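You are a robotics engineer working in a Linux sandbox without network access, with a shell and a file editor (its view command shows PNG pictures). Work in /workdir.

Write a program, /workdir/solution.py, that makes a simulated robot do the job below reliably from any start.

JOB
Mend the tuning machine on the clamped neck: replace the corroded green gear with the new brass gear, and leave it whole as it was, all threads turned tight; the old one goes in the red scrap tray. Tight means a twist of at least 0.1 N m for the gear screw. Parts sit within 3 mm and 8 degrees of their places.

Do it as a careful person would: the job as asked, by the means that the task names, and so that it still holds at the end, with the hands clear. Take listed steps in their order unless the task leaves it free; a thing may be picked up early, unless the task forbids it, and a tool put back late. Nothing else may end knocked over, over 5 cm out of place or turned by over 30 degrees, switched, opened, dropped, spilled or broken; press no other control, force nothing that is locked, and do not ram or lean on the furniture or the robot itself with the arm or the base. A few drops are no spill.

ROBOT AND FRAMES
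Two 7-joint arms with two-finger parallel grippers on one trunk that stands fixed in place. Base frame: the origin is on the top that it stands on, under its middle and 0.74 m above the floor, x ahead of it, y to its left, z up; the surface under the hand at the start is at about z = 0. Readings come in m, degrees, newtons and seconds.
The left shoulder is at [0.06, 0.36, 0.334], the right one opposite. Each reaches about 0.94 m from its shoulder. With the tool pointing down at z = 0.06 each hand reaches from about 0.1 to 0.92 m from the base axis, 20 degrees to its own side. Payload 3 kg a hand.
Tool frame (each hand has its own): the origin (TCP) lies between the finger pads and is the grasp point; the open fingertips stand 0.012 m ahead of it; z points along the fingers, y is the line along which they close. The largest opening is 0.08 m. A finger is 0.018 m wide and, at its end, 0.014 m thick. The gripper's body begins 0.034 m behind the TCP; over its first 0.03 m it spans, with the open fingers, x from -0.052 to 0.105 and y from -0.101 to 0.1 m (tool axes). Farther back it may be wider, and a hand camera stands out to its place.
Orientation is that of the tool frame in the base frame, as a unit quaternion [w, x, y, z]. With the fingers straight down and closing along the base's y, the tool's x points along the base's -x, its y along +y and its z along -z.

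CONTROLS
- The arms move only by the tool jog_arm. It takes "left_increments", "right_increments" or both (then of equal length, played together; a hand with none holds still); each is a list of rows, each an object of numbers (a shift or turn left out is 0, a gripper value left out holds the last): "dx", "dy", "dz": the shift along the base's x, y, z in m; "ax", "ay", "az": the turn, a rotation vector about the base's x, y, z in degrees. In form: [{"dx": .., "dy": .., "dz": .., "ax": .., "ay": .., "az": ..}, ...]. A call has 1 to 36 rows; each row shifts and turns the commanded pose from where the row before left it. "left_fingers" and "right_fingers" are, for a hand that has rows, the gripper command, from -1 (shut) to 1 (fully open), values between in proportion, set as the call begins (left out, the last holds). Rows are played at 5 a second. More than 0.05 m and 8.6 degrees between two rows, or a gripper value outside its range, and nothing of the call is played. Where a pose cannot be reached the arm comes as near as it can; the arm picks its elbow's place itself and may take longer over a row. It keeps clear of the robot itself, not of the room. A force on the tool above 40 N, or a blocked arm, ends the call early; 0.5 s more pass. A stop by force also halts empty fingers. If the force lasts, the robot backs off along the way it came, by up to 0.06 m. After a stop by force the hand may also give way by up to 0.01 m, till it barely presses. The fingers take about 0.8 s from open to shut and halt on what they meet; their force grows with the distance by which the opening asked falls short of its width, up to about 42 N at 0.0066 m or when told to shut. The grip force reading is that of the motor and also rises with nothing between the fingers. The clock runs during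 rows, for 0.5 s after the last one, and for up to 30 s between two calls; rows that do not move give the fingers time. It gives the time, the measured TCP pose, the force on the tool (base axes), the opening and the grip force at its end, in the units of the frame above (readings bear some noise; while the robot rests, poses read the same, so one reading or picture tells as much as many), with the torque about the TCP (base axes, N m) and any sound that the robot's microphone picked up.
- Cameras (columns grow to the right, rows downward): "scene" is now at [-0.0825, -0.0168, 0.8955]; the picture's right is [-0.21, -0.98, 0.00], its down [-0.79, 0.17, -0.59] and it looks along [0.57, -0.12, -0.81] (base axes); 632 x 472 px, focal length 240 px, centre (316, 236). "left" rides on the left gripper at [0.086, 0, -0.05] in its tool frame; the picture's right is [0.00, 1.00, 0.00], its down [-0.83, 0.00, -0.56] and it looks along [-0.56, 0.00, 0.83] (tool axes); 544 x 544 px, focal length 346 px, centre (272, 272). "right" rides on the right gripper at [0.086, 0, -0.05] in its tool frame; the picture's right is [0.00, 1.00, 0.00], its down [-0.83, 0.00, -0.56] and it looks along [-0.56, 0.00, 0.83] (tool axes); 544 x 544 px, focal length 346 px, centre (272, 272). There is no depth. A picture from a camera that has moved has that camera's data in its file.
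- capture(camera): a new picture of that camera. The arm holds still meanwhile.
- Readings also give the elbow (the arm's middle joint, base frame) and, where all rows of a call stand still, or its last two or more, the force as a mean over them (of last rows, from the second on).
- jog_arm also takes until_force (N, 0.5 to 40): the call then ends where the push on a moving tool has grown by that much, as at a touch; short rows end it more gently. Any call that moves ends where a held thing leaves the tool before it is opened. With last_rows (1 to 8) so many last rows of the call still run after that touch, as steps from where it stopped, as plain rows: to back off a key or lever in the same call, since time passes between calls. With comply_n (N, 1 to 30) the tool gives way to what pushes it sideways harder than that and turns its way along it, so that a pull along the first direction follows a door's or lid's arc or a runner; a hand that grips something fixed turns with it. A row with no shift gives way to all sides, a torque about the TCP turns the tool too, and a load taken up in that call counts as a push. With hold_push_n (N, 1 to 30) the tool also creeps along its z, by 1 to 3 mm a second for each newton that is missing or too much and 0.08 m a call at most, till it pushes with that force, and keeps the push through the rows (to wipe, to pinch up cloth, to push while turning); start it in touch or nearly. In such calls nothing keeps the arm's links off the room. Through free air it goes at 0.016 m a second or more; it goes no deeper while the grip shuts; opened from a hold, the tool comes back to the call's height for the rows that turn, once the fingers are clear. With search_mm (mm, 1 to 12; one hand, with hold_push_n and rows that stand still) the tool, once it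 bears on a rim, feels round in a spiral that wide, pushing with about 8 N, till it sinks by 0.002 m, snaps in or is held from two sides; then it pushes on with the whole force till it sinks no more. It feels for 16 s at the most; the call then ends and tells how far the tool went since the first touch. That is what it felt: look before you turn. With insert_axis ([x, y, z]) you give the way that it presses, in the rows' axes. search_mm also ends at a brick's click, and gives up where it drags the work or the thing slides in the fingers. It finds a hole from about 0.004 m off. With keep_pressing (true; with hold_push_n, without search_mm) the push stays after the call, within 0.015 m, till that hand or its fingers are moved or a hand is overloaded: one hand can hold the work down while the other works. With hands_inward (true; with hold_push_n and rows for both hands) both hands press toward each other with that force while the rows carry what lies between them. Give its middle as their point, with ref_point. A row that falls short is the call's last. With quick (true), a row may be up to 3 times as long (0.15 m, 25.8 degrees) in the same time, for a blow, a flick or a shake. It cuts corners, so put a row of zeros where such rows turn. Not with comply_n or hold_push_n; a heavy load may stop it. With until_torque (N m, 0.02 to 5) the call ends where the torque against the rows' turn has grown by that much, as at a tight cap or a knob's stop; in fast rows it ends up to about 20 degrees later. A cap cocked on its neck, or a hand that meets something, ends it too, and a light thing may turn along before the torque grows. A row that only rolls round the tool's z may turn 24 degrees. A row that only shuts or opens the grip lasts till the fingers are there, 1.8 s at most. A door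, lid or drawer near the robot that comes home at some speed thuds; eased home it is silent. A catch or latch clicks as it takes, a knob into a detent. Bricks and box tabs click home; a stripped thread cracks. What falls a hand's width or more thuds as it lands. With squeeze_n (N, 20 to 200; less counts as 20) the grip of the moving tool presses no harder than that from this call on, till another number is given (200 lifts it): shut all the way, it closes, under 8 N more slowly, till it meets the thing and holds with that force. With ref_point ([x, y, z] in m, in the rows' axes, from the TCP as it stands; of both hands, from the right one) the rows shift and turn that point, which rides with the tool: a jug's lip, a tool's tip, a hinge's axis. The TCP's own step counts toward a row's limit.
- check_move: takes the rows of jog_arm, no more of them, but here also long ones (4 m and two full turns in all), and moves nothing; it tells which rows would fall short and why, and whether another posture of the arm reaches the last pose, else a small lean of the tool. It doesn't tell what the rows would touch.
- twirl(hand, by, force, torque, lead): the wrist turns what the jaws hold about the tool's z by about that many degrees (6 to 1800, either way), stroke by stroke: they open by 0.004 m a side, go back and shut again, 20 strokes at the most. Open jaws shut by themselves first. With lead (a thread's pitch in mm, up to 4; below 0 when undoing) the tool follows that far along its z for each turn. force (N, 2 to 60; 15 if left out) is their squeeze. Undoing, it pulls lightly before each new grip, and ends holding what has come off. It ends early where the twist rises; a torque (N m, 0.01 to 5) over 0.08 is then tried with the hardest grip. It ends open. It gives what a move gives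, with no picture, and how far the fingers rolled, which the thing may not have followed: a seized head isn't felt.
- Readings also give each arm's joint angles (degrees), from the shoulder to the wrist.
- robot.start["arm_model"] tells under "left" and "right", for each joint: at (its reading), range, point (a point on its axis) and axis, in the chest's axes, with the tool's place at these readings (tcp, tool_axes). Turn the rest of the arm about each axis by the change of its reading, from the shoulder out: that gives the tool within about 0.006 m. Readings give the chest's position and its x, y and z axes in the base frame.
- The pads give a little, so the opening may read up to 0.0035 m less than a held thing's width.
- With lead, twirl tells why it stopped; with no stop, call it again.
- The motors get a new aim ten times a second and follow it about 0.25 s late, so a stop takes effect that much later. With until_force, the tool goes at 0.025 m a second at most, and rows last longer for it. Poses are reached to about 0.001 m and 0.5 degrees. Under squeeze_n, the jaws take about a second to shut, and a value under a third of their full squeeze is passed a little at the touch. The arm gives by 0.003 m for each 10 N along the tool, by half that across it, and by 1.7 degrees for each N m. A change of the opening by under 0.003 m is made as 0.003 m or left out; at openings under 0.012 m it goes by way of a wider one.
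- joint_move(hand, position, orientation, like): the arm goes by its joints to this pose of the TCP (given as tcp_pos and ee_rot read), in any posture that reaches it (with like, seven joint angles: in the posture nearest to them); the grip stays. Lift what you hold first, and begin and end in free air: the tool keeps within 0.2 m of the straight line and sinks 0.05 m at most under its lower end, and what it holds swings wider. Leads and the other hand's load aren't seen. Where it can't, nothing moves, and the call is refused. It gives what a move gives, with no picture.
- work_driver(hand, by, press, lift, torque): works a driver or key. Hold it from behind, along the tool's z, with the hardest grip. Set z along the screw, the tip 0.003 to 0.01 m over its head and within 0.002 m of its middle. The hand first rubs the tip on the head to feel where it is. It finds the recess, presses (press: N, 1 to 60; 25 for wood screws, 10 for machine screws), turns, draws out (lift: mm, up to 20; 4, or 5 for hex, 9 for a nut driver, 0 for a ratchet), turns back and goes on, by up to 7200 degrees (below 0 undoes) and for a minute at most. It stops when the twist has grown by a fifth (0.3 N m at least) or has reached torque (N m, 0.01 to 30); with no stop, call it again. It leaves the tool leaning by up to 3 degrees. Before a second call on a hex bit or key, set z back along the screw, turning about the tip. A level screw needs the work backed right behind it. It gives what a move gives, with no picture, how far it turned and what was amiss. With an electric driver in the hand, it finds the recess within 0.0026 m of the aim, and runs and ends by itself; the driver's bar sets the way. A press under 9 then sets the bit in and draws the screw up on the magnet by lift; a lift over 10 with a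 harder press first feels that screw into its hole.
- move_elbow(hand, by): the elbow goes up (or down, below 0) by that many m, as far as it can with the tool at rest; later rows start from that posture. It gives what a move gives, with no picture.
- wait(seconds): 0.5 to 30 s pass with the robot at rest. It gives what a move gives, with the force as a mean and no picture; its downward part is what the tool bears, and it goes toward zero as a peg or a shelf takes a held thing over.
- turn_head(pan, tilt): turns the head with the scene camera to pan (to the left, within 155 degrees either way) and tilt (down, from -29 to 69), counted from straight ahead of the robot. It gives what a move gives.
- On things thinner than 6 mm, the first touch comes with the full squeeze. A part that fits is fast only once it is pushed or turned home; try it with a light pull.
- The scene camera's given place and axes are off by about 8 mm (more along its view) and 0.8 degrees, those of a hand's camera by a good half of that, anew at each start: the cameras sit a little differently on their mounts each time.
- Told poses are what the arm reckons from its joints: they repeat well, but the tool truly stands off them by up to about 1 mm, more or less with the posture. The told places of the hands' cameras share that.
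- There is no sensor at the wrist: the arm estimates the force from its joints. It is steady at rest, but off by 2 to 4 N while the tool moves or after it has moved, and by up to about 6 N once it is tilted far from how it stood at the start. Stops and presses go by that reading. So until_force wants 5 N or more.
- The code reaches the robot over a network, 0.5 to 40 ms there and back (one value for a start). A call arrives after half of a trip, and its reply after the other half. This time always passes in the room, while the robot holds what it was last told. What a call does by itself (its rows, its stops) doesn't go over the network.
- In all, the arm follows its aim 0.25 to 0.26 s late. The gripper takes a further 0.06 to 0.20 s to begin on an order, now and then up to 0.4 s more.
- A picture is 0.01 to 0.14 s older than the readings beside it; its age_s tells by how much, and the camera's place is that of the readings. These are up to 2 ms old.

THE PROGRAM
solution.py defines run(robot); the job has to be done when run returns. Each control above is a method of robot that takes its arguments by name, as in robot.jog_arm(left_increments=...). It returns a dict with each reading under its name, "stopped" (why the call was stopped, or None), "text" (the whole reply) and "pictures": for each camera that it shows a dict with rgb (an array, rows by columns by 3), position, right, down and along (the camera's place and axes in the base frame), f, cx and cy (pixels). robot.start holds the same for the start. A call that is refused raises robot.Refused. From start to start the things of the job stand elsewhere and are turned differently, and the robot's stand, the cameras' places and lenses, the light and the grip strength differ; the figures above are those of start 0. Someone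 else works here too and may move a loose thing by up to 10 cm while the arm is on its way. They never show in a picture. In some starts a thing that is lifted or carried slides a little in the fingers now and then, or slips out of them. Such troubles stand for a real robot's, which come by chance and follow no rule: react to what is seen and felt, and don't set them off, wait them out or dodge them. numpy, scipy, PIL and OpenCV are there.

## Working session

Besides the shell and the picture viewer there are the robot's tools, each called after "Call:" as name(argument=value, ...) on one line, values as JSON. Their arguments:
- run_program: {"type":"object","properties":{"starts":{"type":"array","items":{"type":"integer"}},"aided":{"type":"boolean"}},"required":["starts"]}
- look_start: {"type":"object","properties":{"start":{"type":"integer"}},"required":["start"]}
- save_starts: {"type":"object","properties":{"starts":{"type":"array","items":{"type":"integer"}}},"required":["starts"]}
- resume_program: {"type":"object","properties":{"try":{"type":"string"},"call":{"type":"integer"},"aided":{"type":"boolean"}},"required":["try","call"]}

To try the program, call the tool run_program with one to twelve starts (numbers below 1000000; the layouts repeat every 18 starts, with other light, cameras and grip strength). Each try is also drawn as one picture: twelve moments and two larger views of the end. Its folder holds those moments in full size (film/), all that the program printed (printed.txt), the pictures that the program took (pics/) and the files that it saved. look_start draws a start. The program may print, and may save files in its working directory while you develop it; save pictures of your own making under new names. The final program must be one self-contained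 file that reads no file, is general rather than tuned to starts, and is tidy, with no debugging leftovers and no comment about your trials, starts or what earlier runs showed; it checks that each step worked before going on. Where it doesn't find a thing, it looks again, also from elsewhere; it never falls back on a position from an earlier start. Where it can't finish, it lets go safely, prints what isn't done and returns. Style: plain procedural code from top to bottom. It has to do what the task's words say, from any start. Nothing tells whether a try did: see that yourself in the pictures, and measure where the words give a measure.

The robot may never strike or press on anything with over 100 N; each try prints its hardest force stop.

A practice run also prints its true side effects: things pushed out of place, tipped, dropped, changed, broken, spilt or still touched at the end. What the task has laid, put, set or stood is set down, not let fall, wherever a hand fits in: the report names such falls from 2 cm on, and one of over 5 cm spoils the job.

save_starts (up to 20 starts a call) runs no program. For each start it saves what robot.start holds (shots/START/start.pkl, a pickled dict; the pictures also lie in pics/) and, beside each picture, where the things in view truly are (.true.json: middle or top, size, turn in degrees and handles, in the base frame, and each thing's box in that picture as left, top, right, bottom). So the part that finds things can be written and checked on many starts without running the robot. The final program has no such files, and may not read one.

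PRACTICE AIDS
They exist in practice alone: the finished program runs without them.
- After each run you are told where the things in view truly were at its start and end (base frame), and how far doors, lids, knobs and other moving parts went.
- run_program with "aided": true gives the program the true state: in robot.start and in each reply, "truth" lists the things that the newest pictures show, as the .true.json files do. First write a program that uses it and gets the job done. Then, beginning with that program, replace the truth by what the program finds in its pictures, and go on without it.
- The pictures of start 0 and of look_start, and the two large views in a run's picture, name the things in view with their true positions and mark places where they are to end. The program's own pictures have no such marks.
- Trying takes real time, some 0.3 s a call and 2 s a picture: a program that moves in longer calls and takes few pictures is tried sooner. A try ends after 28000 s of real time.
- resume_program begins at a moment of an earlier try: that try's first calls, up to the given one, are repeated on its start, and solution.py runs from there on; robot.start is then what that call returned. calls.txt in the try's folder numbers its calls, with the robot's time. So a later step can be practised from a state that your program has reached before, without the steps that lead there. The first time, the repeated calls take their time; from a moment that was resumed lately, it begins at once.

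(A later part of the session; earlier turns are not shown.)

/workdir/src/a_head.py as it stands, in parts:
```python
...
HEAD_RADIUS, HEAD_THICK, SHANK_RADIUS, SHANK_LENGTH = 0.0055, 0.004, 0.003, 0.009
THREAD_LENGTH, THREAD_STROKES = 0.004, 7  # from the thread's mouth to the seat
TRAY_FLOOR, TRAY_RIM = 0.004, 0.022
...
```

```bash
cd /workdir && cat src/e_find.py src/f_room.py src/g_parts.py
```

```text
# ------------------------------------------------------ measuring the headstock

def green_rings(view):
    """The pixel at the middle of each green patch that has the size of a gear on its post."""
    found = []
    for pixels in blobs(colour(view, "green"), 7, 25):
        flat = on_level(view, pixels, GEAR_TOP)[:, :2].astype(np.float32)
        width, length = sorted(cv2.minAreaRect(flat * 1000)[1])
        if 12 < width and 18 < length < 45:
            found.append(outline_middle(pixels))
    return found


def plate_screws_seen(view, reach, swing=0, scales=(1,)):
    """Numbers and pixels of the plate screws, sought as a pattern of dark dots within reach of where it is expected."""
    cell = 0.00025
    grid = level_grid(machine_to_room(PLATE_SCREWS.mean(0)), 0.08 + 0.0022 * swing, cell)
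    pixels = project(view, grid)
    levels = blurred(np.log(sample(view["rgb"].mean(2), pixels) + 15), 1.0)
    dark = cv2.morphologyEx(levels, cv2.MORPH_BLACKHAT, disc(17))
    dots = (blurred(dark, 2.5) - blurred(dark, 7)) * sample(unhidden(view), pixels)
    votes, n, best = np.clip(cv2.dilate(dots, disc(3)), 0, 0.08), round(reach / cell), (-1, None)
    for yaw, scale in product(range(-swing, swing + 1), scales):
        pattern = machine_to_room(scale * PLATE_SCREWS @ turned("z", yaw).T)
        cells = np.round((pattern - grid[0, 0])[:, :2] / cell).astype(int)
        total = blurred(sum(votes[i - n:i + n + 1, j - n:j + n + 1] for i, j in cells), 1.5)
        if total.max() > best[0]:
            best = total.max(), cells + np.unravel_index(total.argmax(), total.shape) - n
    numbers, found = [], []
    for number, (i, j) in enumerate(best[1]):
        near = dots[i - 5:i + 6, j - 5:j + 6]
        a, b = np.unravel_index(near.argmax(), near.shape)
        if near[a, b] > 0.03 and 0 < a < 10 and 0 < b < 10:
            fine = [(after - before) / (2 * (2 * peak - before - after) + 1e-9)
                    for before, peak, after in (near[a - 1:a + 2, b], near[a, b - 1:b + 2])]
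            numbers.append(number)
            found.append(project(view, grid[i + a - 5, j + b - 5] + np.r_[fine, 0] * cell))
    return numbers, np.reshape(found, (-1, 2))


def calibrate(views):
    """Fit the machine's frame and the camera's mount to close views; True if they agree."""
    ring_middle = (GEAR_TOP - GEAR_THICK / 4) * UP
    rings = []
    for view in views:
        expected = project(view, ROOM["origin"] + ring_middle)
        near = [pixel for pixel in green_rings(view) if np.linalg.norm(pixel - expected) < 100]
        rings += [(view, near[0])] if near else []
    if len(rings) < 4:
        return False

    def ring_misses(x):
        mount = np.r_[x[:3], NONE, 0]
        misses = [project(view, np.r_[x[3:], 0] + ring_middle, mount) - pixel for view, pixel in rings]
        return np.concatenate(misses + [x[:3] / 0.004])

    rough = least_squares(ring_misses, np.r_[NONE, ROOM["origin"][:2]], loss="soft_l1", f_scale=2, x_scale=1e-3).x
    ROOM.update(mount=np.r_[rough[:3], NONE, 0], origin=np.r_[rough[3:], 0], heading=0.0)

    def screw_misses(x, seen):
        screws = np.r_[x[7:9], 0] + PLATE_SCREWS @ turned("z", np.degrees(x[9])).T
        return np.concatenate([(project(view, screws[numbers], x[:7]) - pixels).ravel()
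                               for view, (numbers, pixels) in zip(views, seen)] + [x[3:6] / 0.02])

    for reach, swing, stretch in ((0.006, 20, 12), (0.003, 1, 2), (0.0015, 0, 0)):
        scales = 1 + 0.0125 * np.arange(-stretch, stretch + 1)
        seen = [plate_screws_seen(view, reach, swing, scales) for view in views]
        start = np.r_[ROOM["mount"], ROOM["origin"][:2], np.radians(ROOM["heading"])]
        start = least_squares(screw_misses, start, args=(seen,), loss="soft_l1", x_scale=1e-3).x
        fit = least_squares(screw_misses, start, args=(seen,), loss="cauchy", f_scale=0.7, x_scale=1e-3)
        ROOM.update(mount=fit.x[:7], origin=np.r_[fit.x[7:9], 0], heading=np.degrees(fit.x[9]))
    ROOM["offset"] = np.mean([tool_place(view) - view["reading"] for view in views], 0)
    agreeing = np.linalg.norm(fit.fun[:-3].reshape(-1, 2), axis=1) < 1.5
    return agreeing.sum() >= 6 * len(views) and agreeing.mean() > 0.65


def post_seen(view):
    """The post's place on the table as this very view shows it, which cancels the arm's error in this posture."""
    numbers, pixels = plate_screws_seen(view, 0.0015)
    if len(numbers) < 4:
        return ROOM["origin"]
    screws = machine_to_room(PLATE_SCREWS[numbers])
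    return ROOM["origin"] + least_squares(lambda x: np.r_[(project(view, screws + x) - pixels).ravel(), x / 0.001],
                                          NONE, loss="cauchy", f_scale=0.7, x_scale=1e-3).x


# ------------------------------------------------------- keeping clear of things
# An obstacle is an array of small balls, a row for each: its middle and its radius.

def as_balls(points, radius):
    return np.column_stack([points, np.full(len(points), radius)])


def all_obstacles():
    return np.vstack([np.zeros((0, 4)), *ROOM["obstacles"].values()])


def box_points(box):
    """Points on a box's faces."""
    steps = [np.linspace(low, high, 2 + int((high - low) / 0.005)) for low, high in zip(box[::2], box[1::2])]
    points = np.stack(np.meshgrid(*steps), -1).reshape(-1, 3)
    return points[(np.isclose(points, box[::2]) | np.isclose(points, box[1::2])).any(1)]


def machine_points():
    points = [box_points(box) for box in MACHINE_BOXES] + [disc_points(key, KEY_RADIUS, KEY_THICK) for key in KEYS]
    for post in POSTS[1:]:
        for radius, thick, top in ((GEAR_RADIUS, GEAR_THICK, GEAR_TOP), (WASHER_RADIUS, WASHER_THICK, WASHER_TOP),
                                   (HEAD_RADIUS, HEAD_THICK, HEAD_TOP)):
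            points.append(disc_points(post + (top - thick / 2) * UP, radius, thick))
    return machine_to_room(np.vstack(points + [disc_points((PLATE_TOP + GEAR_THICK / 2) * UP, 0.005, GEAR_THICK)]))


def stereo_points(views):
    """Points on whatever shows a pattern in the first view, by trying each height against the other views."""
    details = []
    for view in views:
        levels = np.log(view["rgb"].mean(2) + 20)
        details.append(np.dstack([blurred(levels, 1.2) - blurred(levels, 4), unhidden(view)]))
    pixels = np.dstack(np.meshgrid(*[np.arange(0, count, 2) for count in views[0]["rgb"].shape[1::-1]]))
    own, shown = np.moveaxis(sample(details[0], pixels), -1, 0)
    top = camera(views[0])[0][2]
    heights = top - 1 / np.linspace(1 / (top + 0.01), 1 / (top - 0.3), 90)
    scores = np.ones((len(heights), *own.shape), np.float32)
    for k, z in enumerate(heights):
        for view, detail in zip(views[1:], details[1:]):
            other, also_shown = np.moveaxis(sample(detail, project(view, on_level(views[0], pixels, z))), -1, 0)
            alike = 2 * blurred(own * other, 3) / (blurred(own * own + other * other, 3) + 1e-4)
            scores[k] = np.minimum(scores[k], alike * shown * also_shown)
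    best, level = scores.max(0), scores.argmax(0)
    rival = (scores * (np.abs(np.arange(len(heights))[:, None, None] - level) > 4)).max(0)
    sure = (best > 0.75) & (rival < best - 0.15) & (np.abs(own) > 0.02)
    return on_level(views[0], pixels[sure], heights[level[sure], None])


def map_obstacles(view_sets):
    """The machine from its known shape, and all other tall things from the pictures."""
    points = np.vstack([stereo_points(views) for views in view_sets])
    x, y, z = room_to_machine(points).T
    points = points[(z > 0.035) & ~((x > -0.1) & (y > -0.16) & (z < 0.1))]
    cells, counts = np.unique(np.round(points / 0.008), axis=0, return_counts=True)
    ROOM["obstacles"].update(machine=as_balls(machine_points(), 0.001), tall=as_balls(cells[counts >= 3] * 0.008, 0.007))


def forearm_points(place, axes):
    """Points inside the wrist and the forearm, which leave the hand's axis toward the elbow."""
    top = place - 0.21 * axes[:, 2]
    elbow = SHOULDER + 0.3 * UP + 0.3 * (top - SHOULDER) * [1, 1, 0]
    side = unit(np.cross(axes[:, 2], elbow - top))
    wrist = top + 0.088 * np.cross(side, axes[:, 2])
    return np.array([wrist + along * unit(elbow - wrist) + aside * side for along in (0, 0.07, 0.14)
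                     for aside in (-0.06, 0, 0.06)])


def clearance(pose, gap, floor=0.0):
    """The least room round the hand in this pose, up to 0.02. The fingers alone may come near the level floor."""
    place, axes, enough = pose[0], hand_axes(*pose[1:]), 0.02
    balls, arm = all_obstacles(), forearm_points(place, axes)
    boxes = np.array(HAND_BOXES + finger_boxes(gap))
    low, high = boxes[:, None, ::2], boxes[:, None, 1::2]
    local = (balls[:, :3] - place) @ axes
    near = (balls[:, 2] > floor) & ((local > low.min(0) - 2 * enough) & (local < high.max(0) + 2 * enough)).all(1)
    to_hand = np.linalg.norm(np.maximum(np.maximum(low - local[near], local[near] - high), 0), axis=-1) - balls[near, 3]
    tall = balls[balls[:, 2] > arm[:, 2].min() - FOREARM_RADIUS - 2 * enough]
    to_arm = np.linalg.norm(arm[:, None] - tall[:, :3], axis=-1) - FOREARM_RADIUS - tall[:, 3]
    body = boxes[:len(HAND_BOXES)].reshape(-1, 3, 2)
    to_floor = place[2] + (body * axes[2, :, None]).min(2).sum(1).min() - floor - 0.002
    return min(to_hand.min(initial=enough), to_arm.min(initial=enough), to_floor)


def travel(robot, goal):
    """Go to a pose in free air: up, across at the lowest level that is clear, and down."""
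    def lifted(pose):
        return (at_height(pose[0], max(level, pose[0][2])), *pose[1:])

    start = hand_pose()
    for level in np.arange(min(start[0][2], goal[0][2]), SAFE_HEIGHT + 0.01, 0.01).tolist() or [SAFE_HEIGHT]:
        if all(clearance(pose, HAND["gap"]) > TRAVEL_MARGIN
               for pose in [lifted(start)] + poses_between(lifted(start), lifted(goal), 0.012)):
            break
    return ((level <= start[0][2] or move(robot, lifted(start))) and move(robot, lifted(goal))
            and (level <= goal[0][2] or move(robot, goal, 0.005, until_force=10)))


def rise(robot):
    move(robot, (at_height(HAND["place"], max(HAND["place"][2], SAFE_HEIGHT)), HAND["yaw"], HAND["tilt"]))


def look(robot, target, distance, yaw=0, tilt=CAMERA_LEAN):
    """A view of the target from this distance, or from farther back where the hand needs the room."""
    axes = hand_axes(yaw, tilt)
    for distance in np.arange(distance, distance + 0.3, 0.01):
        pose = (target - axes @ (CAMERA_PLACE + distance * turned("y", -CAMERA_LEAN)[:, 2]), yaw, tilt)
        if clearance(pose, HAND["gap"]) > TRAVEL_MARGIN:
            break
    travel(robot, pose)
    return take_view(robot)


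def way_in(pose, gap, floor):
    """A place from which the hand can come straight to this pose, itself open to above; None if there is none."""
    back = -hand_axes(*pose[1:])[:, 2]
    sideways = turned("z", pose[1])[:, 0] * np.copysign(1, pose[2] or -1)
    for way in (0.035 * UP, 0.045 * back, 0.045 * sideways + 0.012 * UP):
        path = [way * part for part in np.linspace(0, 1, 8)] + [way + z * UP for z in np.arange(0.01, 0.15, 0.01)]
        if all(clearance((pose[0] + shift, *pose[1:]), gap, floor) >= 0 for shift in path):
            return pose[0] + way
    return None


# --------------------------------------------------------- surveying the work place

def find_green_gears(robot):
    """Yield each place where something like the green gear is seen from high over the table."""
    for x, y in ((0.5, -0.14), (0.5, 0.08), (0.5, -0.36), (0.68, -0.14), (0.32, -0.14)):
        view = look(robot, np.array([x, y, 0]), SURVEY_HEIGHT)
        grey = np.median(view["rgb"][60:360, 150:400].reshape(-1, 3), 0)
        ROOM["white"] = ROOM["white"] * grey.mean() / grey
        view["rgb"] *= grey.mean() / grey
        for pixel in sorted(green_rings(view), key=lambda pixel: np.linalg.norm(pixel - view["middle"])):
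            yield on_level(view, pixel, GEAR_TOP)


def stereo_views(robot, middle):
    return [look(robot, ROOM["origin"] + middle + shift, SURVEY_HEIGHT) for shift in (NONE, [0, -0.04, 0], [-0.04, 0, 0])]


def stands_on_post(views):
    """Whether these views agree on a green ring at the height of a gear on its post."""
    nearest = []
    for view in views:
        expected = project(view, ROOM["origin"] + GEAR_TOP * UP)
        nearest += sorted(green_rings(view), key=lambda pixel: np.linalg.norm(pixel - expected))[:1]
    if len(nearest) < len(views):
        return False
    place, miss = crossing(views, nearest)
    return miss < 4 and abs(place[2] - GEAR_TOP) < 0.04 and flat_distance(place, ROOM["origin"]) < 0.03


def survey(robot):
    """Find the machine, map what stands round it and calibrate the camera on it."""
    park_left_hand(robot)
    grip(robot, WIDE_OPEN)
    rise(robot)
    for place in find_green_gears(robot):
        ROOM.update(origin=at_height(place, 0), heading=0.0, mount=np.zeros(7))
        near = stereo_views(robot, [-0.06, -0.11, 0])
        if not stands_on_post(near):
            continue
        far = stereo_views(robot, [-0.26, -0.14, 0])
        map_obstacles([near, far])
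        top = ROOM["origin"] + GEAR_TOP * UP
        views = [look(robot, top, distance, yaw, tilt) for distance, yaw, tilt in
                 ((0.15, 0, CAMERA_LEAN), (0.16, -30, 0), (0.2, 20, 0), (0.16, 60, 0), (0.15, 90, CAMERA_LEAN),
                  (0.16, 110, 0), (0.2, 150, 0), (0.16, 185, 0))]
        if calibrate(views):
            map_obstacles([near, far])
            return
        rise(robot)
    raise Unfinished("no green gear was found on a headstock")


# ------------------------------------------------------------ finding the parts

def round_spots(view, radius, z):
    """The places on a level where the picture best shows a circle of this radius, with their scores."""
    cell = 0.0007
    grid = level_grid(on_level(view, view["middle"], z), 0.2, cell)
    pixels = project(view, grid)
    levels = blurred(np.log(sample(view["rgb"], pixels) + 20), 1.4)
    x, y = (cv2.Sobel(levels, cv2.CV_32F, *order, scale=1 / 8) for order in ((0, 1), (1, 0)))
    weight = cv2.erode(sample(unhidden(view, z), pixels), disc(7)) / ((x * x + y * y).mean(2) + 0.02 ** 2)
    offsets = level_grid(NONE, radius + 2 * cell, cell)
    ring = np.exp(-((np.linalg.norm(offsets, axis=2) - radius) / cell) ** 2)
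    doubled = 2 * np.arctan2(offsets[..., 1], offsets[..., 0])
    scores = (cv2.filter2D((x * x - y * y).mean(2) * weight, -1, ring * np.cos(doubled))
              + cv2.filter2D((2 * x * y).mean(2) * weight, -1, ring * np.sin(doubled))) / ring.sum()
    peaks = (scores == cv2.dilate(scores, disc(15))) & (scores > 0.2)
    return list(zip(scores[peaks], grid[peaks]))


def greenness(views, place):
    """The green share of the upper face of a gear at this place."""
    face = place + np.column_stack([circle(0.0105, 24), np.full(24, GEAR_THICK / 2)])
    return max(sample(colour(view, "green"), project(view, face[None])).mean() for view in views)


def part_of_machine(place):
    """Whether a round thing at this place is a key, or belongs to one of the other posts."""
    local = room_to_machine(place)
    return place[2] > MACHINE_UNDERSIDE and (flat_distance(POSTS[1:], local).min() < 0.005
                                             or flat_distance(KEYS, local).min() < 0.012)


def floor_under(place):
    return PLATE_TOP if place[2] > PLATE_TOP - 0.005 else TRAY_FLOOR if depth_in_tray(place) > 0 else 0


def resting_pose(name, views, place):
    """The pose of a part that lies near this place, level or leaning, and its score."""
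    radius, thick = SIZES[name]
    spin = 0 if name == "washer" else 45
    pose, score = fit_part(name, views, (place, np.eye(3)), (0.002, 0.002, 0.009), (0, 0, spin))
    leaning, leaning_score = fit_part(name, views, pose, (0.002, 0.002, 0.005), (35, 35, spin / 2))
    lowest = leaning[0][2] - thick / 2 * leaning[1][2, 2] - radius * np.sin(np.radians(lean(leaning[1])))
    if leaning_score > score + 0.06 and lean(leaning[1]) > 8 and -0.002 < lowest - floor_under(leaning[0]) < 0.012:
        return leaning, leaning_score
    bottom = pose[0][2] - thick / 2
    level = GEAR_TOP if abs(bottom - GEAR_TOP) < 0.003 else floor_under(pose[0])
    if level == PLATE_TOP and bottom > level + 0.003:  # on some other part of the machine
        return pose, score
    return fit_part(name, views, (at_height(pose[0], level + thick / 2), pose[1]), (0.002, 0.002, 0), (0, 0, spin / 10))


def likely_places(name, views):
    """Places on the table and on the headstock where the views show a round thing of the part's size, the best first."""
    radius, thick = SIZES[name]
    ring = ring_edges(circle(radius - 0.0007, 40), thick / 2, 1)
    found = []
    for view in views:
        for level in (0.002 + thick, PLATE_TOP + 0.004 + thick):
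            for _, spot in sorted(round_spots(view, radius - 0.0007, level), key=lambda spot: -spot[0])[:12]:
                tops = on_level(view, project(view, spot), level + np.linspace(-0.008, 0.016, 25)[:, None])
                scores = edge_scores(ring, views, tops - thick / 2 * UP, np.tile(np.eye(3), (len(tops), 1, 1)), blur=0.001)
                found.append((-scores.max(), *(tops[scores.argmax()] - thick / 2 * UP)))
    return np.reshape(sorted(found), (-1, 4))[:, 1:]


def part_in_views(name, views, first, least):
    """The part's pose, or None if nothing in these views fits it with the least score. The places first are tried first."""
    tried, best = [], (None, least)
    for place in [*first, *likely_places(name, views)]:
        if (part_of_machine(place) or any(np.linalg.norm(place - other) < 0.005 for other in tried)
                or name != "washer" and (greenness(views, place) > 0.3) != (name == "old gear")):
            continue
        tried.append(place)
        pose, score = resting_pose(name, views, place)
        if score > best[1] and not part_of_machine(pose[0]):
            best = pose, score
        if len(tried) == 7 or best[1] > LEAST_SCORE[name] + 0.1:
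            break
    return best[0]


def keep_part(name, pose):
    radius, thick = SIZES[name]
    ROOM["places"][name] = pose[0]
    ROOM["obstacles"][name] = as_balls(np.vstack([disc_points(pose[0], radius, thick), pose[0] + 0.011 * UP]), 0.001)


def glimpses(robot, name):
    """Yield places where the part may be: where it was last, then what wider views suggest."""
    if name in ROOM["places"]:
        yield ROOM["places"][name]
    for x, y, distance, tilt in SEARCH_VIEWS:
        target = machine_to_room([x, y, 0])
        sides = sorted((-0.03, 0.03), key=lambda side: abs(target[1] + side - HAND["place"][1]))
        views = [look(robot, target + [0, side, 0], distance, 0, tilt) for side in sides]
        pose = part_in_views(name, views, [], 0.85 * LEAST_SCORE[name])
        if pose is not None:
            yield pose[0]


def locate(robot, name):
    """The part's pose, and the close views that show it."""
    grip(robot, WIDE_OPEN)
    for place in glimpses(robot, name):
        for _ in range(3):
            views = [look(robot, place + [0, side, 0], 0.16, 0, tilt)
                     for side, tilt in ((0.03, CAMERA_LEAN), (-0.03, CAMERA_LEAN), (0, 0))]
            pose = part_in_views(name, views, [place], LEAST_SCORE[name])
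            if pose is None:
                break
            if flat_distance(pose[0], place) < 0.025:
                keep_part(name, pose)
                return pose, views
            place = pose[0]
    raise Unfinished(f"the {name} is nowhere to be seen")


def screw_in_washer(views, washer):
    """The pose of the screw's head over this washer, and its score."""
    standing = (washer[0] + (SHANK_LENGTH - 0.001) * washer[1][:, 2], washer[1])
    return fit_shape(SCREW, views, standing, (0.002, 0.002, 0.003), (10, 10, 0))


def tray_in_view(view):
    """Keep the tray's middle, axes and half sizes if this view shows it whole enough."""
    for pixels in blobs(colour(view, "red"), 9, 500)[:3]:
        middle, size, angle = cv2.minAreaRect(on_level(view, pixels, TRAY_RIM - 0.002)[:, :2].astype(np.float32) * 1000)
        if 70 < min(size) < 92 and 90 < max(size) < 114:
            middle, axes, (x, y) = np.r_[middle, 0] / 1000, turned("z", angle), np.array(size) / 2000 - 0.002
            walls = box_points((-x, x, -y, y, 0, TRAY_RIM - 0.002))
            walls = walls[np.isclose(np.abs(walls[:, :2]), (x, y)).any(1)]
            ROOM["tray"] = middle, axes, np.array([x, y])
            ROOM["obstacles"]["tray"] = as_balls(middle + walls @ axes.T, 0.004)
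            return True
    return False


def find_tray(robot):
    """Look down on the work place; the view also tells where the table is."""
    grip(robot, WIDE_OPEN)
    for x, y in ((-0.15, 0), (-0.08, 0.05), (-0.25, 0.05), (-0.15, -0.1), (-0.15, 0.15)):
        view = look(robot, machine_to_room([x, y, 0]), 0.32)
        if tray_in_view(view):
            return view
    raise Unfinished("the red tray is nowhere to be seen")


def depth_in_tray(place):
    """How far inside the tray's walls a place lies; below 0 outside."""
    middle, axes, half = ROOM["tray"]
    return (half - np.abs((place - middle) @ axes)[..., :2]).min(-1)


def free_spots(view):
    """Places on the open table where the upright hand has room, the nearest to the post first."""
    spots = level_grid(machine_to_room([-0.17, 0, 0]), 0.16, 0.02).reshape(-1, 3)
    around = spots[:, None] + np.column_stack([circle(0.06, 12), np.zeros(12)])
    grey = blurred(view["rgb"].mean(2), 2)
    spots = spots[sample(grey, project(view, around)).min(1) > 0.4 * np.median(grey[60:360, 150:400])]
    balls = all_obstacles()[:, :3]
    costs = []
    for spot in spots[depth_in_tray(spots) < 0]:
        room = flat_distance(balls, spot).min()
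        if room > 0.025 and clearance((spot + FINGERTIP * UP, ROOM["heading"], 0), 0.04) > 0.008:
            costs.append((flat_distance(spot, ROOM["origin"]) + 3 * max(0.06 - room, 0), *spot))
    return np.reshape(sorted(costs), (-1, 4))[:, 1:]
```

```bash
cd /workdir && cat src/h_carry.py src/i_screw.py src/z_run.py
```

```text
# ---------------------------------------------------------- picking and placing
# A plan is the hand's pose at the part, the place from which it comes in, and the jaws' opening.

def plan_hand(robot, name, bottom, yaws, tilts):
    """A plan for jaws round a part that rests on the place bottom, with the first of the tilts that fits; or None."""
    radius, thick = SIZES[name]
    floor = bottom[2] + 0.001
    for tilt in tilts:
        rise = thick / 6 + FINGERTIP * np.cos(np.radians(tilt)) + FINGER_HALF_WIDTH * abs(np.sin(np.radians(tilt)))
        options = []
        for yaw in yaws:
            for gap in (2 * radius + 0.009, 2 * radius + 0.004):
                pose = (bottom + rise * UP, yaw, tilt)
                room = clearance(pose, gap, floor)
                if room >= 0:
                    options.append((min(room, 0.008) + 0.1 * gap - 1e-5 * abs(yaw - 70), pose, gap))
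        for _, pose, gap in sorted(options, key=lambda option: -option[0])[:6]:
            hover = way_in(pose, gap, floor)
            if hover is not None and in_reach(robot, pose):
                return pose, hover, gap
    return None


def yaws_from(yaw, period):
    return np.arange(YAW_RANGE[0] + (yaw - YAW_RANGE[0]) % period, YAW_RANGE[1], period)


def plan_grasp(robot, name, pose, square=False):
    """A plan to grip a part by its rim; with square, upright and along the sides of a gear's hole."""
    radius, thick = SIZES[name]
    ROOM["obstacles"].pop(name, None)
    bottom = pose[0] - thick / 2 * UP
    bottom[2] = max(bottom[2], 0)
    if square:
        return plan_hand(robot, name, bottom, yaws_from(heading(pose[1]), 90), (0,))
    if lean(pose[1]) > 10:  # only its level diameter offers upright faces
        level = np.degrees(np.arctan2(pose[1][1, 2], pose[1][0, 2]))
        yaws = np.concatenate([yaws_from(level + aside, 180) for aside in (0, -15, 15)])
        return plan_hand(robot, name, bottom, yaws, TILTS) or plan_hand(robot, name, bottom, yaws_from(0, 10), TILTS)
    return plan_hand(robot, name, bottom, yaws_from(ROOM["heading"], 10), TILTS)


def holding(name):
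    return 2 * SIZES[name][0] - 0.006 < HAND["gap"] < 2 * SIZES[name][0] + 0.002


def take_hold(robot, name, part, plan):
    """Come in, make sure that the part still lies there, and shut the jaws on it."""
    (place, yaw, tilt), hover, gap = plan
    grip(robot, gap)
    if not travel(robot, (hover, yaw, tilt)):
        return False
    view = take_view(robot)
    seen, score = fit_part(name, [view], part, (0.003, 0.003, 0), (0, 0, 0 if name == "washer" else 6))
    if score < STILL_THERE:
        return False
    middle = HAND["place"] + seen[0] - tool_place(view)
    goal = middle + place - part[0]
    slide(robot, goal + hover - place - HAND["place"])
    if not ease(robot, goal - HAND["place"]):
        slide(robot, 0.001 * UP)
    if np.linalg.norm(HAND["place"] - goal) < 0.0035:
        HAND["load"] = (middle - HAND["place"]) @ HAND["axes"] * [1, 0, 1]
        grip(robot, 0)
        if holding(name):
            return True
        grip(robot, gap)
    slide(robot, hover - place)
    return False


def still_holding(name):
    """Whether the part is in the jaws; if it has left them, it is to be sought under the hand."""
    if not holding(name):
        ROOM["places"][name], HAND["part"] = at_height(HAND["place"], 0.03), None
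    return holding(name)


def pick_up(robot, name, part, plan):
    if plan is None:
        raise Unfinished(f"the hand cannot get at the {name}")
    if not take_hold(robot, name, part, plan):
        return False
    HAND.update(part=name, square_yaw=HAND["yaw"] + ROOM["heading"] - heading(part[1]))
    slide(robot, plan[1] - plan[0][0], 0.004, until_force=12)
    return still_holding(name)


def let_go(robot, name, gap, way):
    keep_part(name, (HAND["place"] + HAND["axes"] @ HAND["load"], np.eye(3)))
    grip(robot, gap)
    HAND["part"] = None
    slide(robot, way, 0.012)


def set_down(robot, name, choices, yaws):
    """Set the held part down by touch, on the first choice of place and tilt where the hand fits in."""
    plans = filter(None, (plan_hand(robot, name, bottom, yaws, (tilt,)) for bottom, tilt in choices))
    for (place, yaw, tilt), hover, gap in islice(plans, 4):
        if travel(robot, (hover, yaw, tilt)) and move(robot, (place + 0.008 * UP, yaw, tilt), 0.004, until_force=TOUCH):
            slide(robot, -0.014 * UP, 0.0008, until_force=TOUCH)
        if not still_holding(name):
            return False
        if np.linalg.norm(HAND["place"] - place) < 0.01:
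            let_go(robot, name, gap, hover - HAND["place"])
            return True
        slide(robot, hover - HAND["place"] + 0.01 * UP, 0.004)
    raise Unfinished(f"there is no room to set the {name} down")


def centre_over_post(robot, point):
    """Shift the hand sideways till this point of its frame is on the post's axis."""
    for _ in range(3):
        view = take_view(robot)
        miss = at_height(post_seen(view) - tool_place(view) - view["tool"] @ point, 0)
        if np.linalg.norm(miss) < 0.0004:
            break
        slide(robot, miss, 0.003, until_force=10)


def square_up_gear(robot):
    """See how the gear lies in the jaws, and turn the hand so that it is level and square to the post."""
    view = take_view(robot)
    expected = (tool_place(view) + view["tool"] @ HAND["load"], view["tool"] @ np.diag([-1.0, 1, -1]))
    (place, axes), score = fit_part("new gear", [view], expected, (0.001, 0.001, 0.0005), (1, 3, 12))
    slid, slid_score = fit_part("new gear", [view], expected, (0.006, 0.001, 0.005), (1, 14, 12))
    if slid_score > score + 0.1:
        (place, axes), score = slid, slid_score
    HAND["load"] = (place - tool_place(view)) @ view["tool"]
    slant = np.degrees(np.arcsin(axes[2, 0]))
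    yaw = HAND["yaw"] + wrapped(ROOM["heading"] - heading(axes), 90)
    return score > STILL_THERE and move(robot, (HAND["place"], yaw, HAND["tilt"] + slant * (abs(slant) > 3)))


def put_on_post(robot, name, seat):
    """Lower the held part over the post till its underside rests at the height seat; True if it was left there."""
    radius, thick = SIZES[name]
    over = ROOM["origin"] + (seat + FINGERTIP + 0.02) * UP
    if travel(robot, (over, ROOM["heading"] + 90, 0)) and holding(name) and (name == "washer" or square_up_gear(robot)):
        centre_over_post(robot, HAND["load"])
        resting = seat + thick / 2 - (HAND["axes"] @ HAND["load"])[2]
        ease(robot, (resting - 0.004 - HAND["place"][2]) * UP, 0.017)
        if name != "washer" and holding(name) and HAND["place"][2] > resting + 0.003:
            jog(robot, [row()] * 3, hold_push_n=9, search_mm=2)
        if holding(name) and HAND["place"][2] < resting + (0.007 if name == "washer" else 0.004):
            let_go(robot, name, 2 * radius + 0.004, 0.03 * UP)
            return True
        slide(robot, (over[2] - HAND["place"][2]) * UP, 0.004)
    if still_holding(name):
        lay_aside(robot, name)
    return False


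def lay_aside(robot, name):
    """Set the held part down on the open table; a gear with its hole square to the post."""
    yaws = yaws_from(0, 15) if name == "washer" else yaws_from(HAND["square_yaw"], 90)
    return set_down(robot, name, product(free_spots(ROOM["table view"]), [HAND["tilt"]]), yaws)


def lay_in_tray(robot, name):
    """Deep in the tray and level if possible; where the keys cramp the hand, tilted or from just above the floor."""
    spots = level_grid(ROOM["tray"][0] + TRAY_FLOOR * UP, 0.036, 0.006).reshape(-1, 3)
    spots = sorted(spots[depth_in_tray(spots) > GEAR_RADIUS + 0.006], key=lambda spot: -depth_in_tray(spot))
    choices = [(spot + height * UP, HAND["tilt"] + tilt)
               for tilt, height, spot in product((0, -12, 15, 25, 35), (0, 0.005, 0.01), spots)]
    return set_down(robot, name, choices, yaws_from(ROOM["heading"], 15))


# -------------------------------------------------------------- turning the screw

def come_over_screw(robot, gap):
    grip(robot, gap)
    if not travel(robot, (ROOM["origin"] + (HEAD_TOP + FINGERTIP + 0.022) * UP, np.mean(YAW_RANGE), 0)):
        raise Unfinished("the way to the screw is blocked")
    slide(robot, -0.012 * UP)
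    centre_over_post(robot, NONE)


def feel_head(robot):
    """The height of the screw's head, by a touch with the shut jaws."""
    come_over_screw(robot, 0)
    if slide(robot, -0.014 * UP, 0.0006, until_force=5):
        raise Unfinished("there is no screw on the post")
    note(robot.wait(seconds=0.5))
    height = HAND["place"][2] - FINGERTIP
    slide(robot, 0.01 * UP)
    return height


def roll(robot, yaw, pace=23):
    """Turn the hand about its own axis to this yaw, by at most pace degrees a row."""
    count = 1 + int(abs(yaw - HAND["yaw"]) / pace)
    return jog(robot, [row(turn=(HAND["yaw"] - yaw) / count * HAND["axes"][:, 2])] * count)


def jaws_round_head(robot):
    come_over_screw(robot, SCREW_OPENING)
    if not ease(robot, (WASHER_TOP + 0.001 + FINGERTIP - HAND["place"][2]) * UP):
        slide(robot, 0.001 * UP)
    centre_over_post(robot, NONE)


def stroke(robot, tighten, pace):
    """Turn the screw by its head through the wrist's whole range; False if the jaws do not find the head."""
    start, end = YAW_RANGE[::-1] if tighten else YAW_RANGE
    follow = (-0.0005 if tighten else 0.0005) * UP
    roll(robot, start)
    grip(robot, 0)
    held = 2 * HEAD_RADIUS - 0.004 < HAND["gap"] < 2 * HEAD_RADIUS + 0.001
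    turned_through = held and slide(robot, follow) and roll(robot, end, pace)
    grip(robot, SCREW_OPENING)
    return turned_through and slide(robot, -follow)


def turn_screw(robot, strokes, tighten, pace=23):
    """True if all the strokes were made."""
    jaws_round_head(robot)
    made = all(stroke(robot, tighten, pace) for _ in range(strokes))
    roll(robot, np.mean(YAW_RANGE))
    slide(robot, 0.025 * UP)
    return made


# ---------------------------------------------------------------- the job's steps

def on_post(name, pose, views, seat):
    post = np.mean([post_seen(view) for view in views], 0)
    return (flat_distance(pose[0], post) < 0.0015 and lean(pose[1]) < 6
            and abs(pose[0][2] - SIZES[name][1] / 2 - seat) < 0.002)


def look_things_over(robot):
    """Nothing is taken apart before the tray and the new gear have been seen."""
    keep_part("old gear", (ROOM["origin"] + (GEAR_TOP - GEAR_THICK / 2) * UP, np.eye(3)))
    keep_part("washer", (ROOM["origin"] + (WASHER_TOP - WASHER_THICK / 2) * UP, np.eye(3)))
    ROOM["table view"] = find_tray(robot)
    locate(robot, "new gear")


def undo_screw(robot):
    """A touch on the head, whose height is known, first corrects the hand's height."""
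    ROOM["droop"] = np.clip(feel_head(robot) - HEAD_TOP, -0.003, 0.003)
    ROOM["offset"] = ROOM["offset"] - ROOM["droop"] * UP
    strokes = THREAD_STROKES
    for _ in range(ATTEMPTS):
        made = turn_screw(robot, strokes, False)
        left = 1 - (feel_head(robot) - HEAD_TOP) / THREAD_LENGTH
        if made and left < 0.25:
            return
        strokes = 1 + max(1, round(left * THREAD_STROKES))
    raise Unfinished("the screw does not come up")


def take_off_screw(robot):
    """The washer is lifted with the loose screw hanging in it, and the two are stood on the table."""
    for _ in range(ATTEMPTS):
        pose, views = locate(robot, "washer")
        if pose[0][2] < 0.03:
            return
        plan = plan_grasp(robot, "washer", pose)
        if not pick_up(robot, "washer", pose, plan):
            continue
        if HAND["stopped"]:  # the thread still holds the screw
            move(robot, plan[0], 0.002, until_force=TOUCH)
            let_go(robot, "washer", plan[2], 0.03 * UP)
            turn_screw(robot, 2, False)
        else:
            lay_aside(robot, "washer")
    raise Unfinished("the screw and its washer do not come off")


def scrap_old_gear(robot):
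    placed = False
    for _ in range(ATTEMPTS):
        find_tray(robot)
        pose, _ = locate(robot, "old gear")
        if placed and depth_in_tray(pose[0]) > 0.01 and pose[0][2] < TRAY_FLOOR + GEAR_THICK:
            return
        placed = pick_up(robot, "old gear", pose, plan_grasp(robot, "old gear", pose)) and lay_in_tray(robot, "old gear")
    raise Unfinished("the old gear does not get into the tray")


def fit_new_gear(robot):
    for _ in range(ATTEMPTS):
        pose, views = locate(robot, "new gear")
        if on_post("new gear", pose, views, PLATE_TOP):
            return
        plan = plan_grasp(robot, "new gear", pose, square=True) if lean(pose[1]) < 10 else None
        if not pick_up(robot, "new gear", pose, plan or plan_grasp(robot, "new gear", pose)):
            continue
        if plan:
            put_on_post(robot, "new gear", PLATE_TOP)
        else:
            lay_aside(robot, "new gear")
    raise Unfinished("the new gear does not go on its post")


def put_back_screw(robot):
    for _ in range(ATTEMPTS):
        pose, views = locate(robot, "washer")
        if on_post("washer", pose, views, GEAR_TOP):
            return
        plan = plan_grasp(robot, "washer", pose)
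        if not pick_up(robot, "washer", pose, plan):
            continue
        if plan[0][2] == 0:
            put_on_post(robot, "washer", GEAR_TOP)
        else:
            lay_aside(robot, "washer")
    raise Unfinished("the screw and its washer do not go back")


def tighten_screw(robot):
    """Run the screw home, and then draw it up with slow strokes in which the hardest grip slips on its head."""
    strokes = THREAD_STROKES
    for _ in range(ATTEMPTS):
        turn_screw(robot, strokes, True)
        left = (feel_head(robot) - HEAD_TOP) / THREAD_LENGTH
        if left < 0.2 and turn_screw(robot, 4, True, pace=5):
            return
        strokes = 1 + max(1, round(left * THREAD_STROKES))
    raise Unfinished("the screw does not go home")


def withdraw(robot):
    """Put down whatever is still held, and lift the open hand clear."""
    with suppress(Unfinished):
        if HAND["part"] and holding(HAND["part"]):
            lay_aside(robot, HAND["part"])
    if HAND["part"] and holding(HAND["part"]):  # no free place: it is left on whatever lies under it
        slide(robot, -HAND["place"][2] * UP, 0.002, until_force=TOUCH)
    grip(robot, HAND["gap"] + 0.006)
    rise(robot)


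def run(robot):
    ROOM.update(mount=np.zeros(7), white=np.ones(3), offset=NONE, droop=0.0, obstacles={}, places={})
    HAND["part"] = None
    note(robot.start)
    steps = [("find the machine", survey), ("find the tray and the new gear", look_things_over),
             ("undo the screw", undo_screw), ("take off the screw and washer", take_off_screw),
             ("put the old gear in the tray", scrap_old_gear), ("fit the new gear", fit_new_gear),
             ("put back the washer and screw", put_back_screw), ("tighten the screw", tighten_screw)]
    for number, (_, step) in enumerate(steps):
        try:
            step(robot)
        except (Unfinished, robot.Refused) as trouble:
            print(f"Stopped, since {trouble}. Not done: " + ", ".join(words for words, _ in steps[number:]) + ".")
            break
    else:
        print("The new gear is on, its screw is tight and the old gear lies in the tray.")
    withdraw(robot)
```

```bash
cd /workdir && cat dev/sub.py dev/wrap.py dev/full.py dev/meas.py dev/L && sed -i 's/turn_screw(robot, 4, True, pace=5)/turn_screw(robot, SLOW_STROKES, True, pace=5)/' src/z_run.py && sed -i "s/^THREAD_LENGTH, THREAD_STROKES = 0.004, 7  # from the thread's mouth to the seat/&\nSLOW_STROKES = 8  # each one draws the seated screw a little tighter/" src/a_head.py && dev/build.sh && grep -n SLOW_STROKES solution.py
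```

```text
def sub(f,a,b):
    f='/workdir/'+f; s=open(f).read(); assert s.count(a)==1,(f,a,s.count(a)); open(f,'w').write(s.replace(a,b))
def between(f,a,b,new):
    f='/workdir/'+f; s=open(f).read(); i=s.index(a); j=s.index(b,i) if b else len(s); open(f,'w').write(s[:i]+new+s[j:])

# ---- development wrapper
import pickle, builtins, time, traceback
np.set_printoptions(precision=4, suppress=True, linewidth=200)
_LOG = open('log.txt', 'w'); _D = {'n': 0, 'depth': 0, 'truth': {}, 'clock': 0, 'calls': 0}
def log(*a):
    builtins.print('%4d %6.1f' % (_D['calls'], _D['clock']), '  ' * _D['depth'], *a, file=_LOG); _LOG.flush()
def mm(p):
    p = np.asarray(p, float)
    return '(' + ' '.join('%.1f' % x for x in (p - ROOM.get('origin', 0)) * 1e3) + ')'
def fmt(x):
    if isinstance(x, np.ndarray):
        if x.shape == (3,): return mm(x)
        if x.shape == (3, 3): return 'h%.1f l%.1f' % (heading(x), lean(x))
        return 'arr%s' % (x.shape,)
    if isinstance(x, (tuple, list)): return '[' + ', '.join(fmt(y) for y in x[:6]) + ']'
    if isinstance(x, dict): return 'v%s' % x.get('n', '?')
    if isinstance(x, (float, np.floating)): return '%.4g' % x
    if isinstance(x, (str, bool, int, type(None), np.bool_, np.integer)): return str(x)
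    return ''
class Spy:
    def __init__(self, robot): self._r = robot; self.start = robot.start; self.Refused = robot.Refused
    def __getattr__(self, name):
        f = getattr(self._r, name)
        def call(**k):
            r = f(**k); _D['calls'] += 1
            _D['clock'] = r.get('clock', _D['clock']); _D['last'] = r
            for t in r.get('truth') or []: _D['truth'][t['name']] = t
            if k.get('right_fingers') == -1 and 0.007 < r['right_finger_gap'] < 0.012 and 'grip' not in _D: _D['grip'] = 1; log('GRIP', r['right_grasp_force'])
            if r.get('stopped'): log('STOP', r['stopped'][:150], mm(np.array(r['right_tcp_pos']) + ROOM['offset']), r['right_force'], r['right_finger_gap'])
            if name == 'capture':
                _D['n'] += 1
                pickle.dump(dict(pic=r['pictures'][k['camera']], pose=(HAND['place'] - ROOM['offset'], HAND['axes']), gap=HAND['gap'], truth=r.get('truth')), open('v%03d.pkl' % _D['n'], 'wb'))
            return r
        return call
def trace(name, enter=False):
    f = globals().get(name)
    if f is None: return
    def g(*a, **k):
        args = ' '.join(fmt(x) for x in a)
        if enter: log('>', name, args)
        _D['depth'] += 1
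        try: r = f(*a, **k)
        finally: _D['depth'] -= 1
        log('<' if enter else '=', name, '' if enter else args, '->', fmt(r))
        return r
    globals()[name] = g
_make_view = make_view
def make_view(p):
    v = _make_view(p); v['n'] = _D['n']; return v
def save_room(name='room'): pickle.dump(ROOM, open(name + '.pkl', 'wb'))
def tell(*names):
    for n, t in _D['truth'].items():
        if any(x in n for x in names): log('   TRUE', n, mm(t['centre']), t['yaw'], t['tilt'])
for _n in ('survey look_things_over undo_screw take_off_screw scrap_old_gear fit_new_gear put_back_screw tighten_screw locate pick_up set_down put_on_post square_up_gear turn_screw find_tray').split(): trace(_n, True)
for _n in ('calibrate stands_on_post part_in_views plan_grasp take_hold on_post post_seen feel_head fit_part screw_in_washer resting_pose').split(): trace(_n)
def after(name, *names):
    f = globals()[name]
    def g(*a, **k):
        r = f(*a, **k); tell(*names); save_room(); return r
    globals()[name] = g
def _locate(robot, name, f=locate):
    r = f(robot, name)
    if name == 'washer': screw_in_washer(r[1], r[0])
    tell(*{'washer': ('washer', 'gear screw'), 'old gear': ('corroded',), 'new gear': ('brass',)}[name]); save_room(); return r
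locate = _locate
after('turn_screw', 'gear screw'); after('square_up_gear', 'brass')
def _move(robot, pose, *a, f=move, **k):
    r = f(robot, pose, *a, **k)
    if not r and not HAND['stopped']: log('SHORT', fmt(pose), fmt(hand_pose()))
    return r
move = _move
def run(robot, f=run):
    f(Spy(robot)); log('END')
def run(robot):
    robot = Spy(robot)
    ROOM.update(mount=np.zeros(7), white=np.ones(3), offset=NONE, droop=0.0, obstacles={}, places={})
    note(robot.start); grip(robot, 0.06)
    def C(n): return np.array(_D['truth'][n]['centre'])
    robot.capture(camera='scene'); robot.capture(camera='right')
    G = at_height(C('new brass gear'), 0); D = G + [-0.335, -0.091, 0]; ROOM['origin'] = G
    def go(p, yaw, step=0.025, **k):
        move(robot, (p, yaw, 0), step, **k)
    go(at_height(HAND['place'], 0.35), 0); go(D + 0.35 * UP, 0); go(D + 0.22 * UP, 0)
    for k in range(3):
        go(D + 0.14 * UP, 0); go(D + 0.138 * UP, 0); grip(robot, 0); go(D + 0.26 * UP, 0)
        if HAND['gap'] > 0.01: break
        grip(robot, 0.06)
    go(G + 0.26 * UP, 0); go(G + 0.218 * UP, 90); robot.capture(camera='right'); robot.capture(camera='scene')
    for k in range(2):
        e = at_height(G - C('green cross screwdriver'), 0); slide(robot, e); robot.capture(camera='scene')
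    out = []
    def sweep(tag, d, n):
        for k in range(n):
            r = robot.jog_arm(right_increments=[row(NONE, (0, 0, d))]); note(r); t = _D['truth']
            out.append((tag, d, HAND['yaw'], t['gear screw']['yaw'], t['green cross screwdriver']['yaw'], r['right_wrist_torque'][2], r['right_force'][2], HAND['place'][2]))
    sweep('air', 2, 15); sweep('air', -2, 15)
    want = _D['truth']['gear screw']['yaw'] - _D['truth']['green cross screwdriver']['yaw']
    roll(robot, HAND['yaw'] + wrapped(want, 90))
    slide(robot, (0.203 - HAND['place'][2]) * UP, 0.001, until_force=8); robot.capture(camera='right')
    sweep('in', -1, 60)
    for o in out: log(*[x if isinstance(x, str) else round(float(x), 4) for x in o])
    pickle.dump(out, open('sweep.pkl', 'wb'))
#!/bin/bash
# L run [extra grep -v pattern]
grep -v -E "fit_part|resting_pose|on_post |post_seen|part_in_views|take_hold|> locate|find_tray|> pick_up${2:+|$2}" /workdir/runs/$1/log.txt | sed 's/(right hand): //; s/the force on the tool changed by as much as was asked.*as far along as/TOUCH/; s/stopped in //; s/; the commanded pose is now the measured one//; s/   */  /g' | cut -c1-170
1233 solution.py
46:SLOW_STROKES = 8  # each one draws the seated screw a little tighter
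1200:        if left < 0.2 and turn_screw(robot, SLOW_STROKES, True, pace=5):
```

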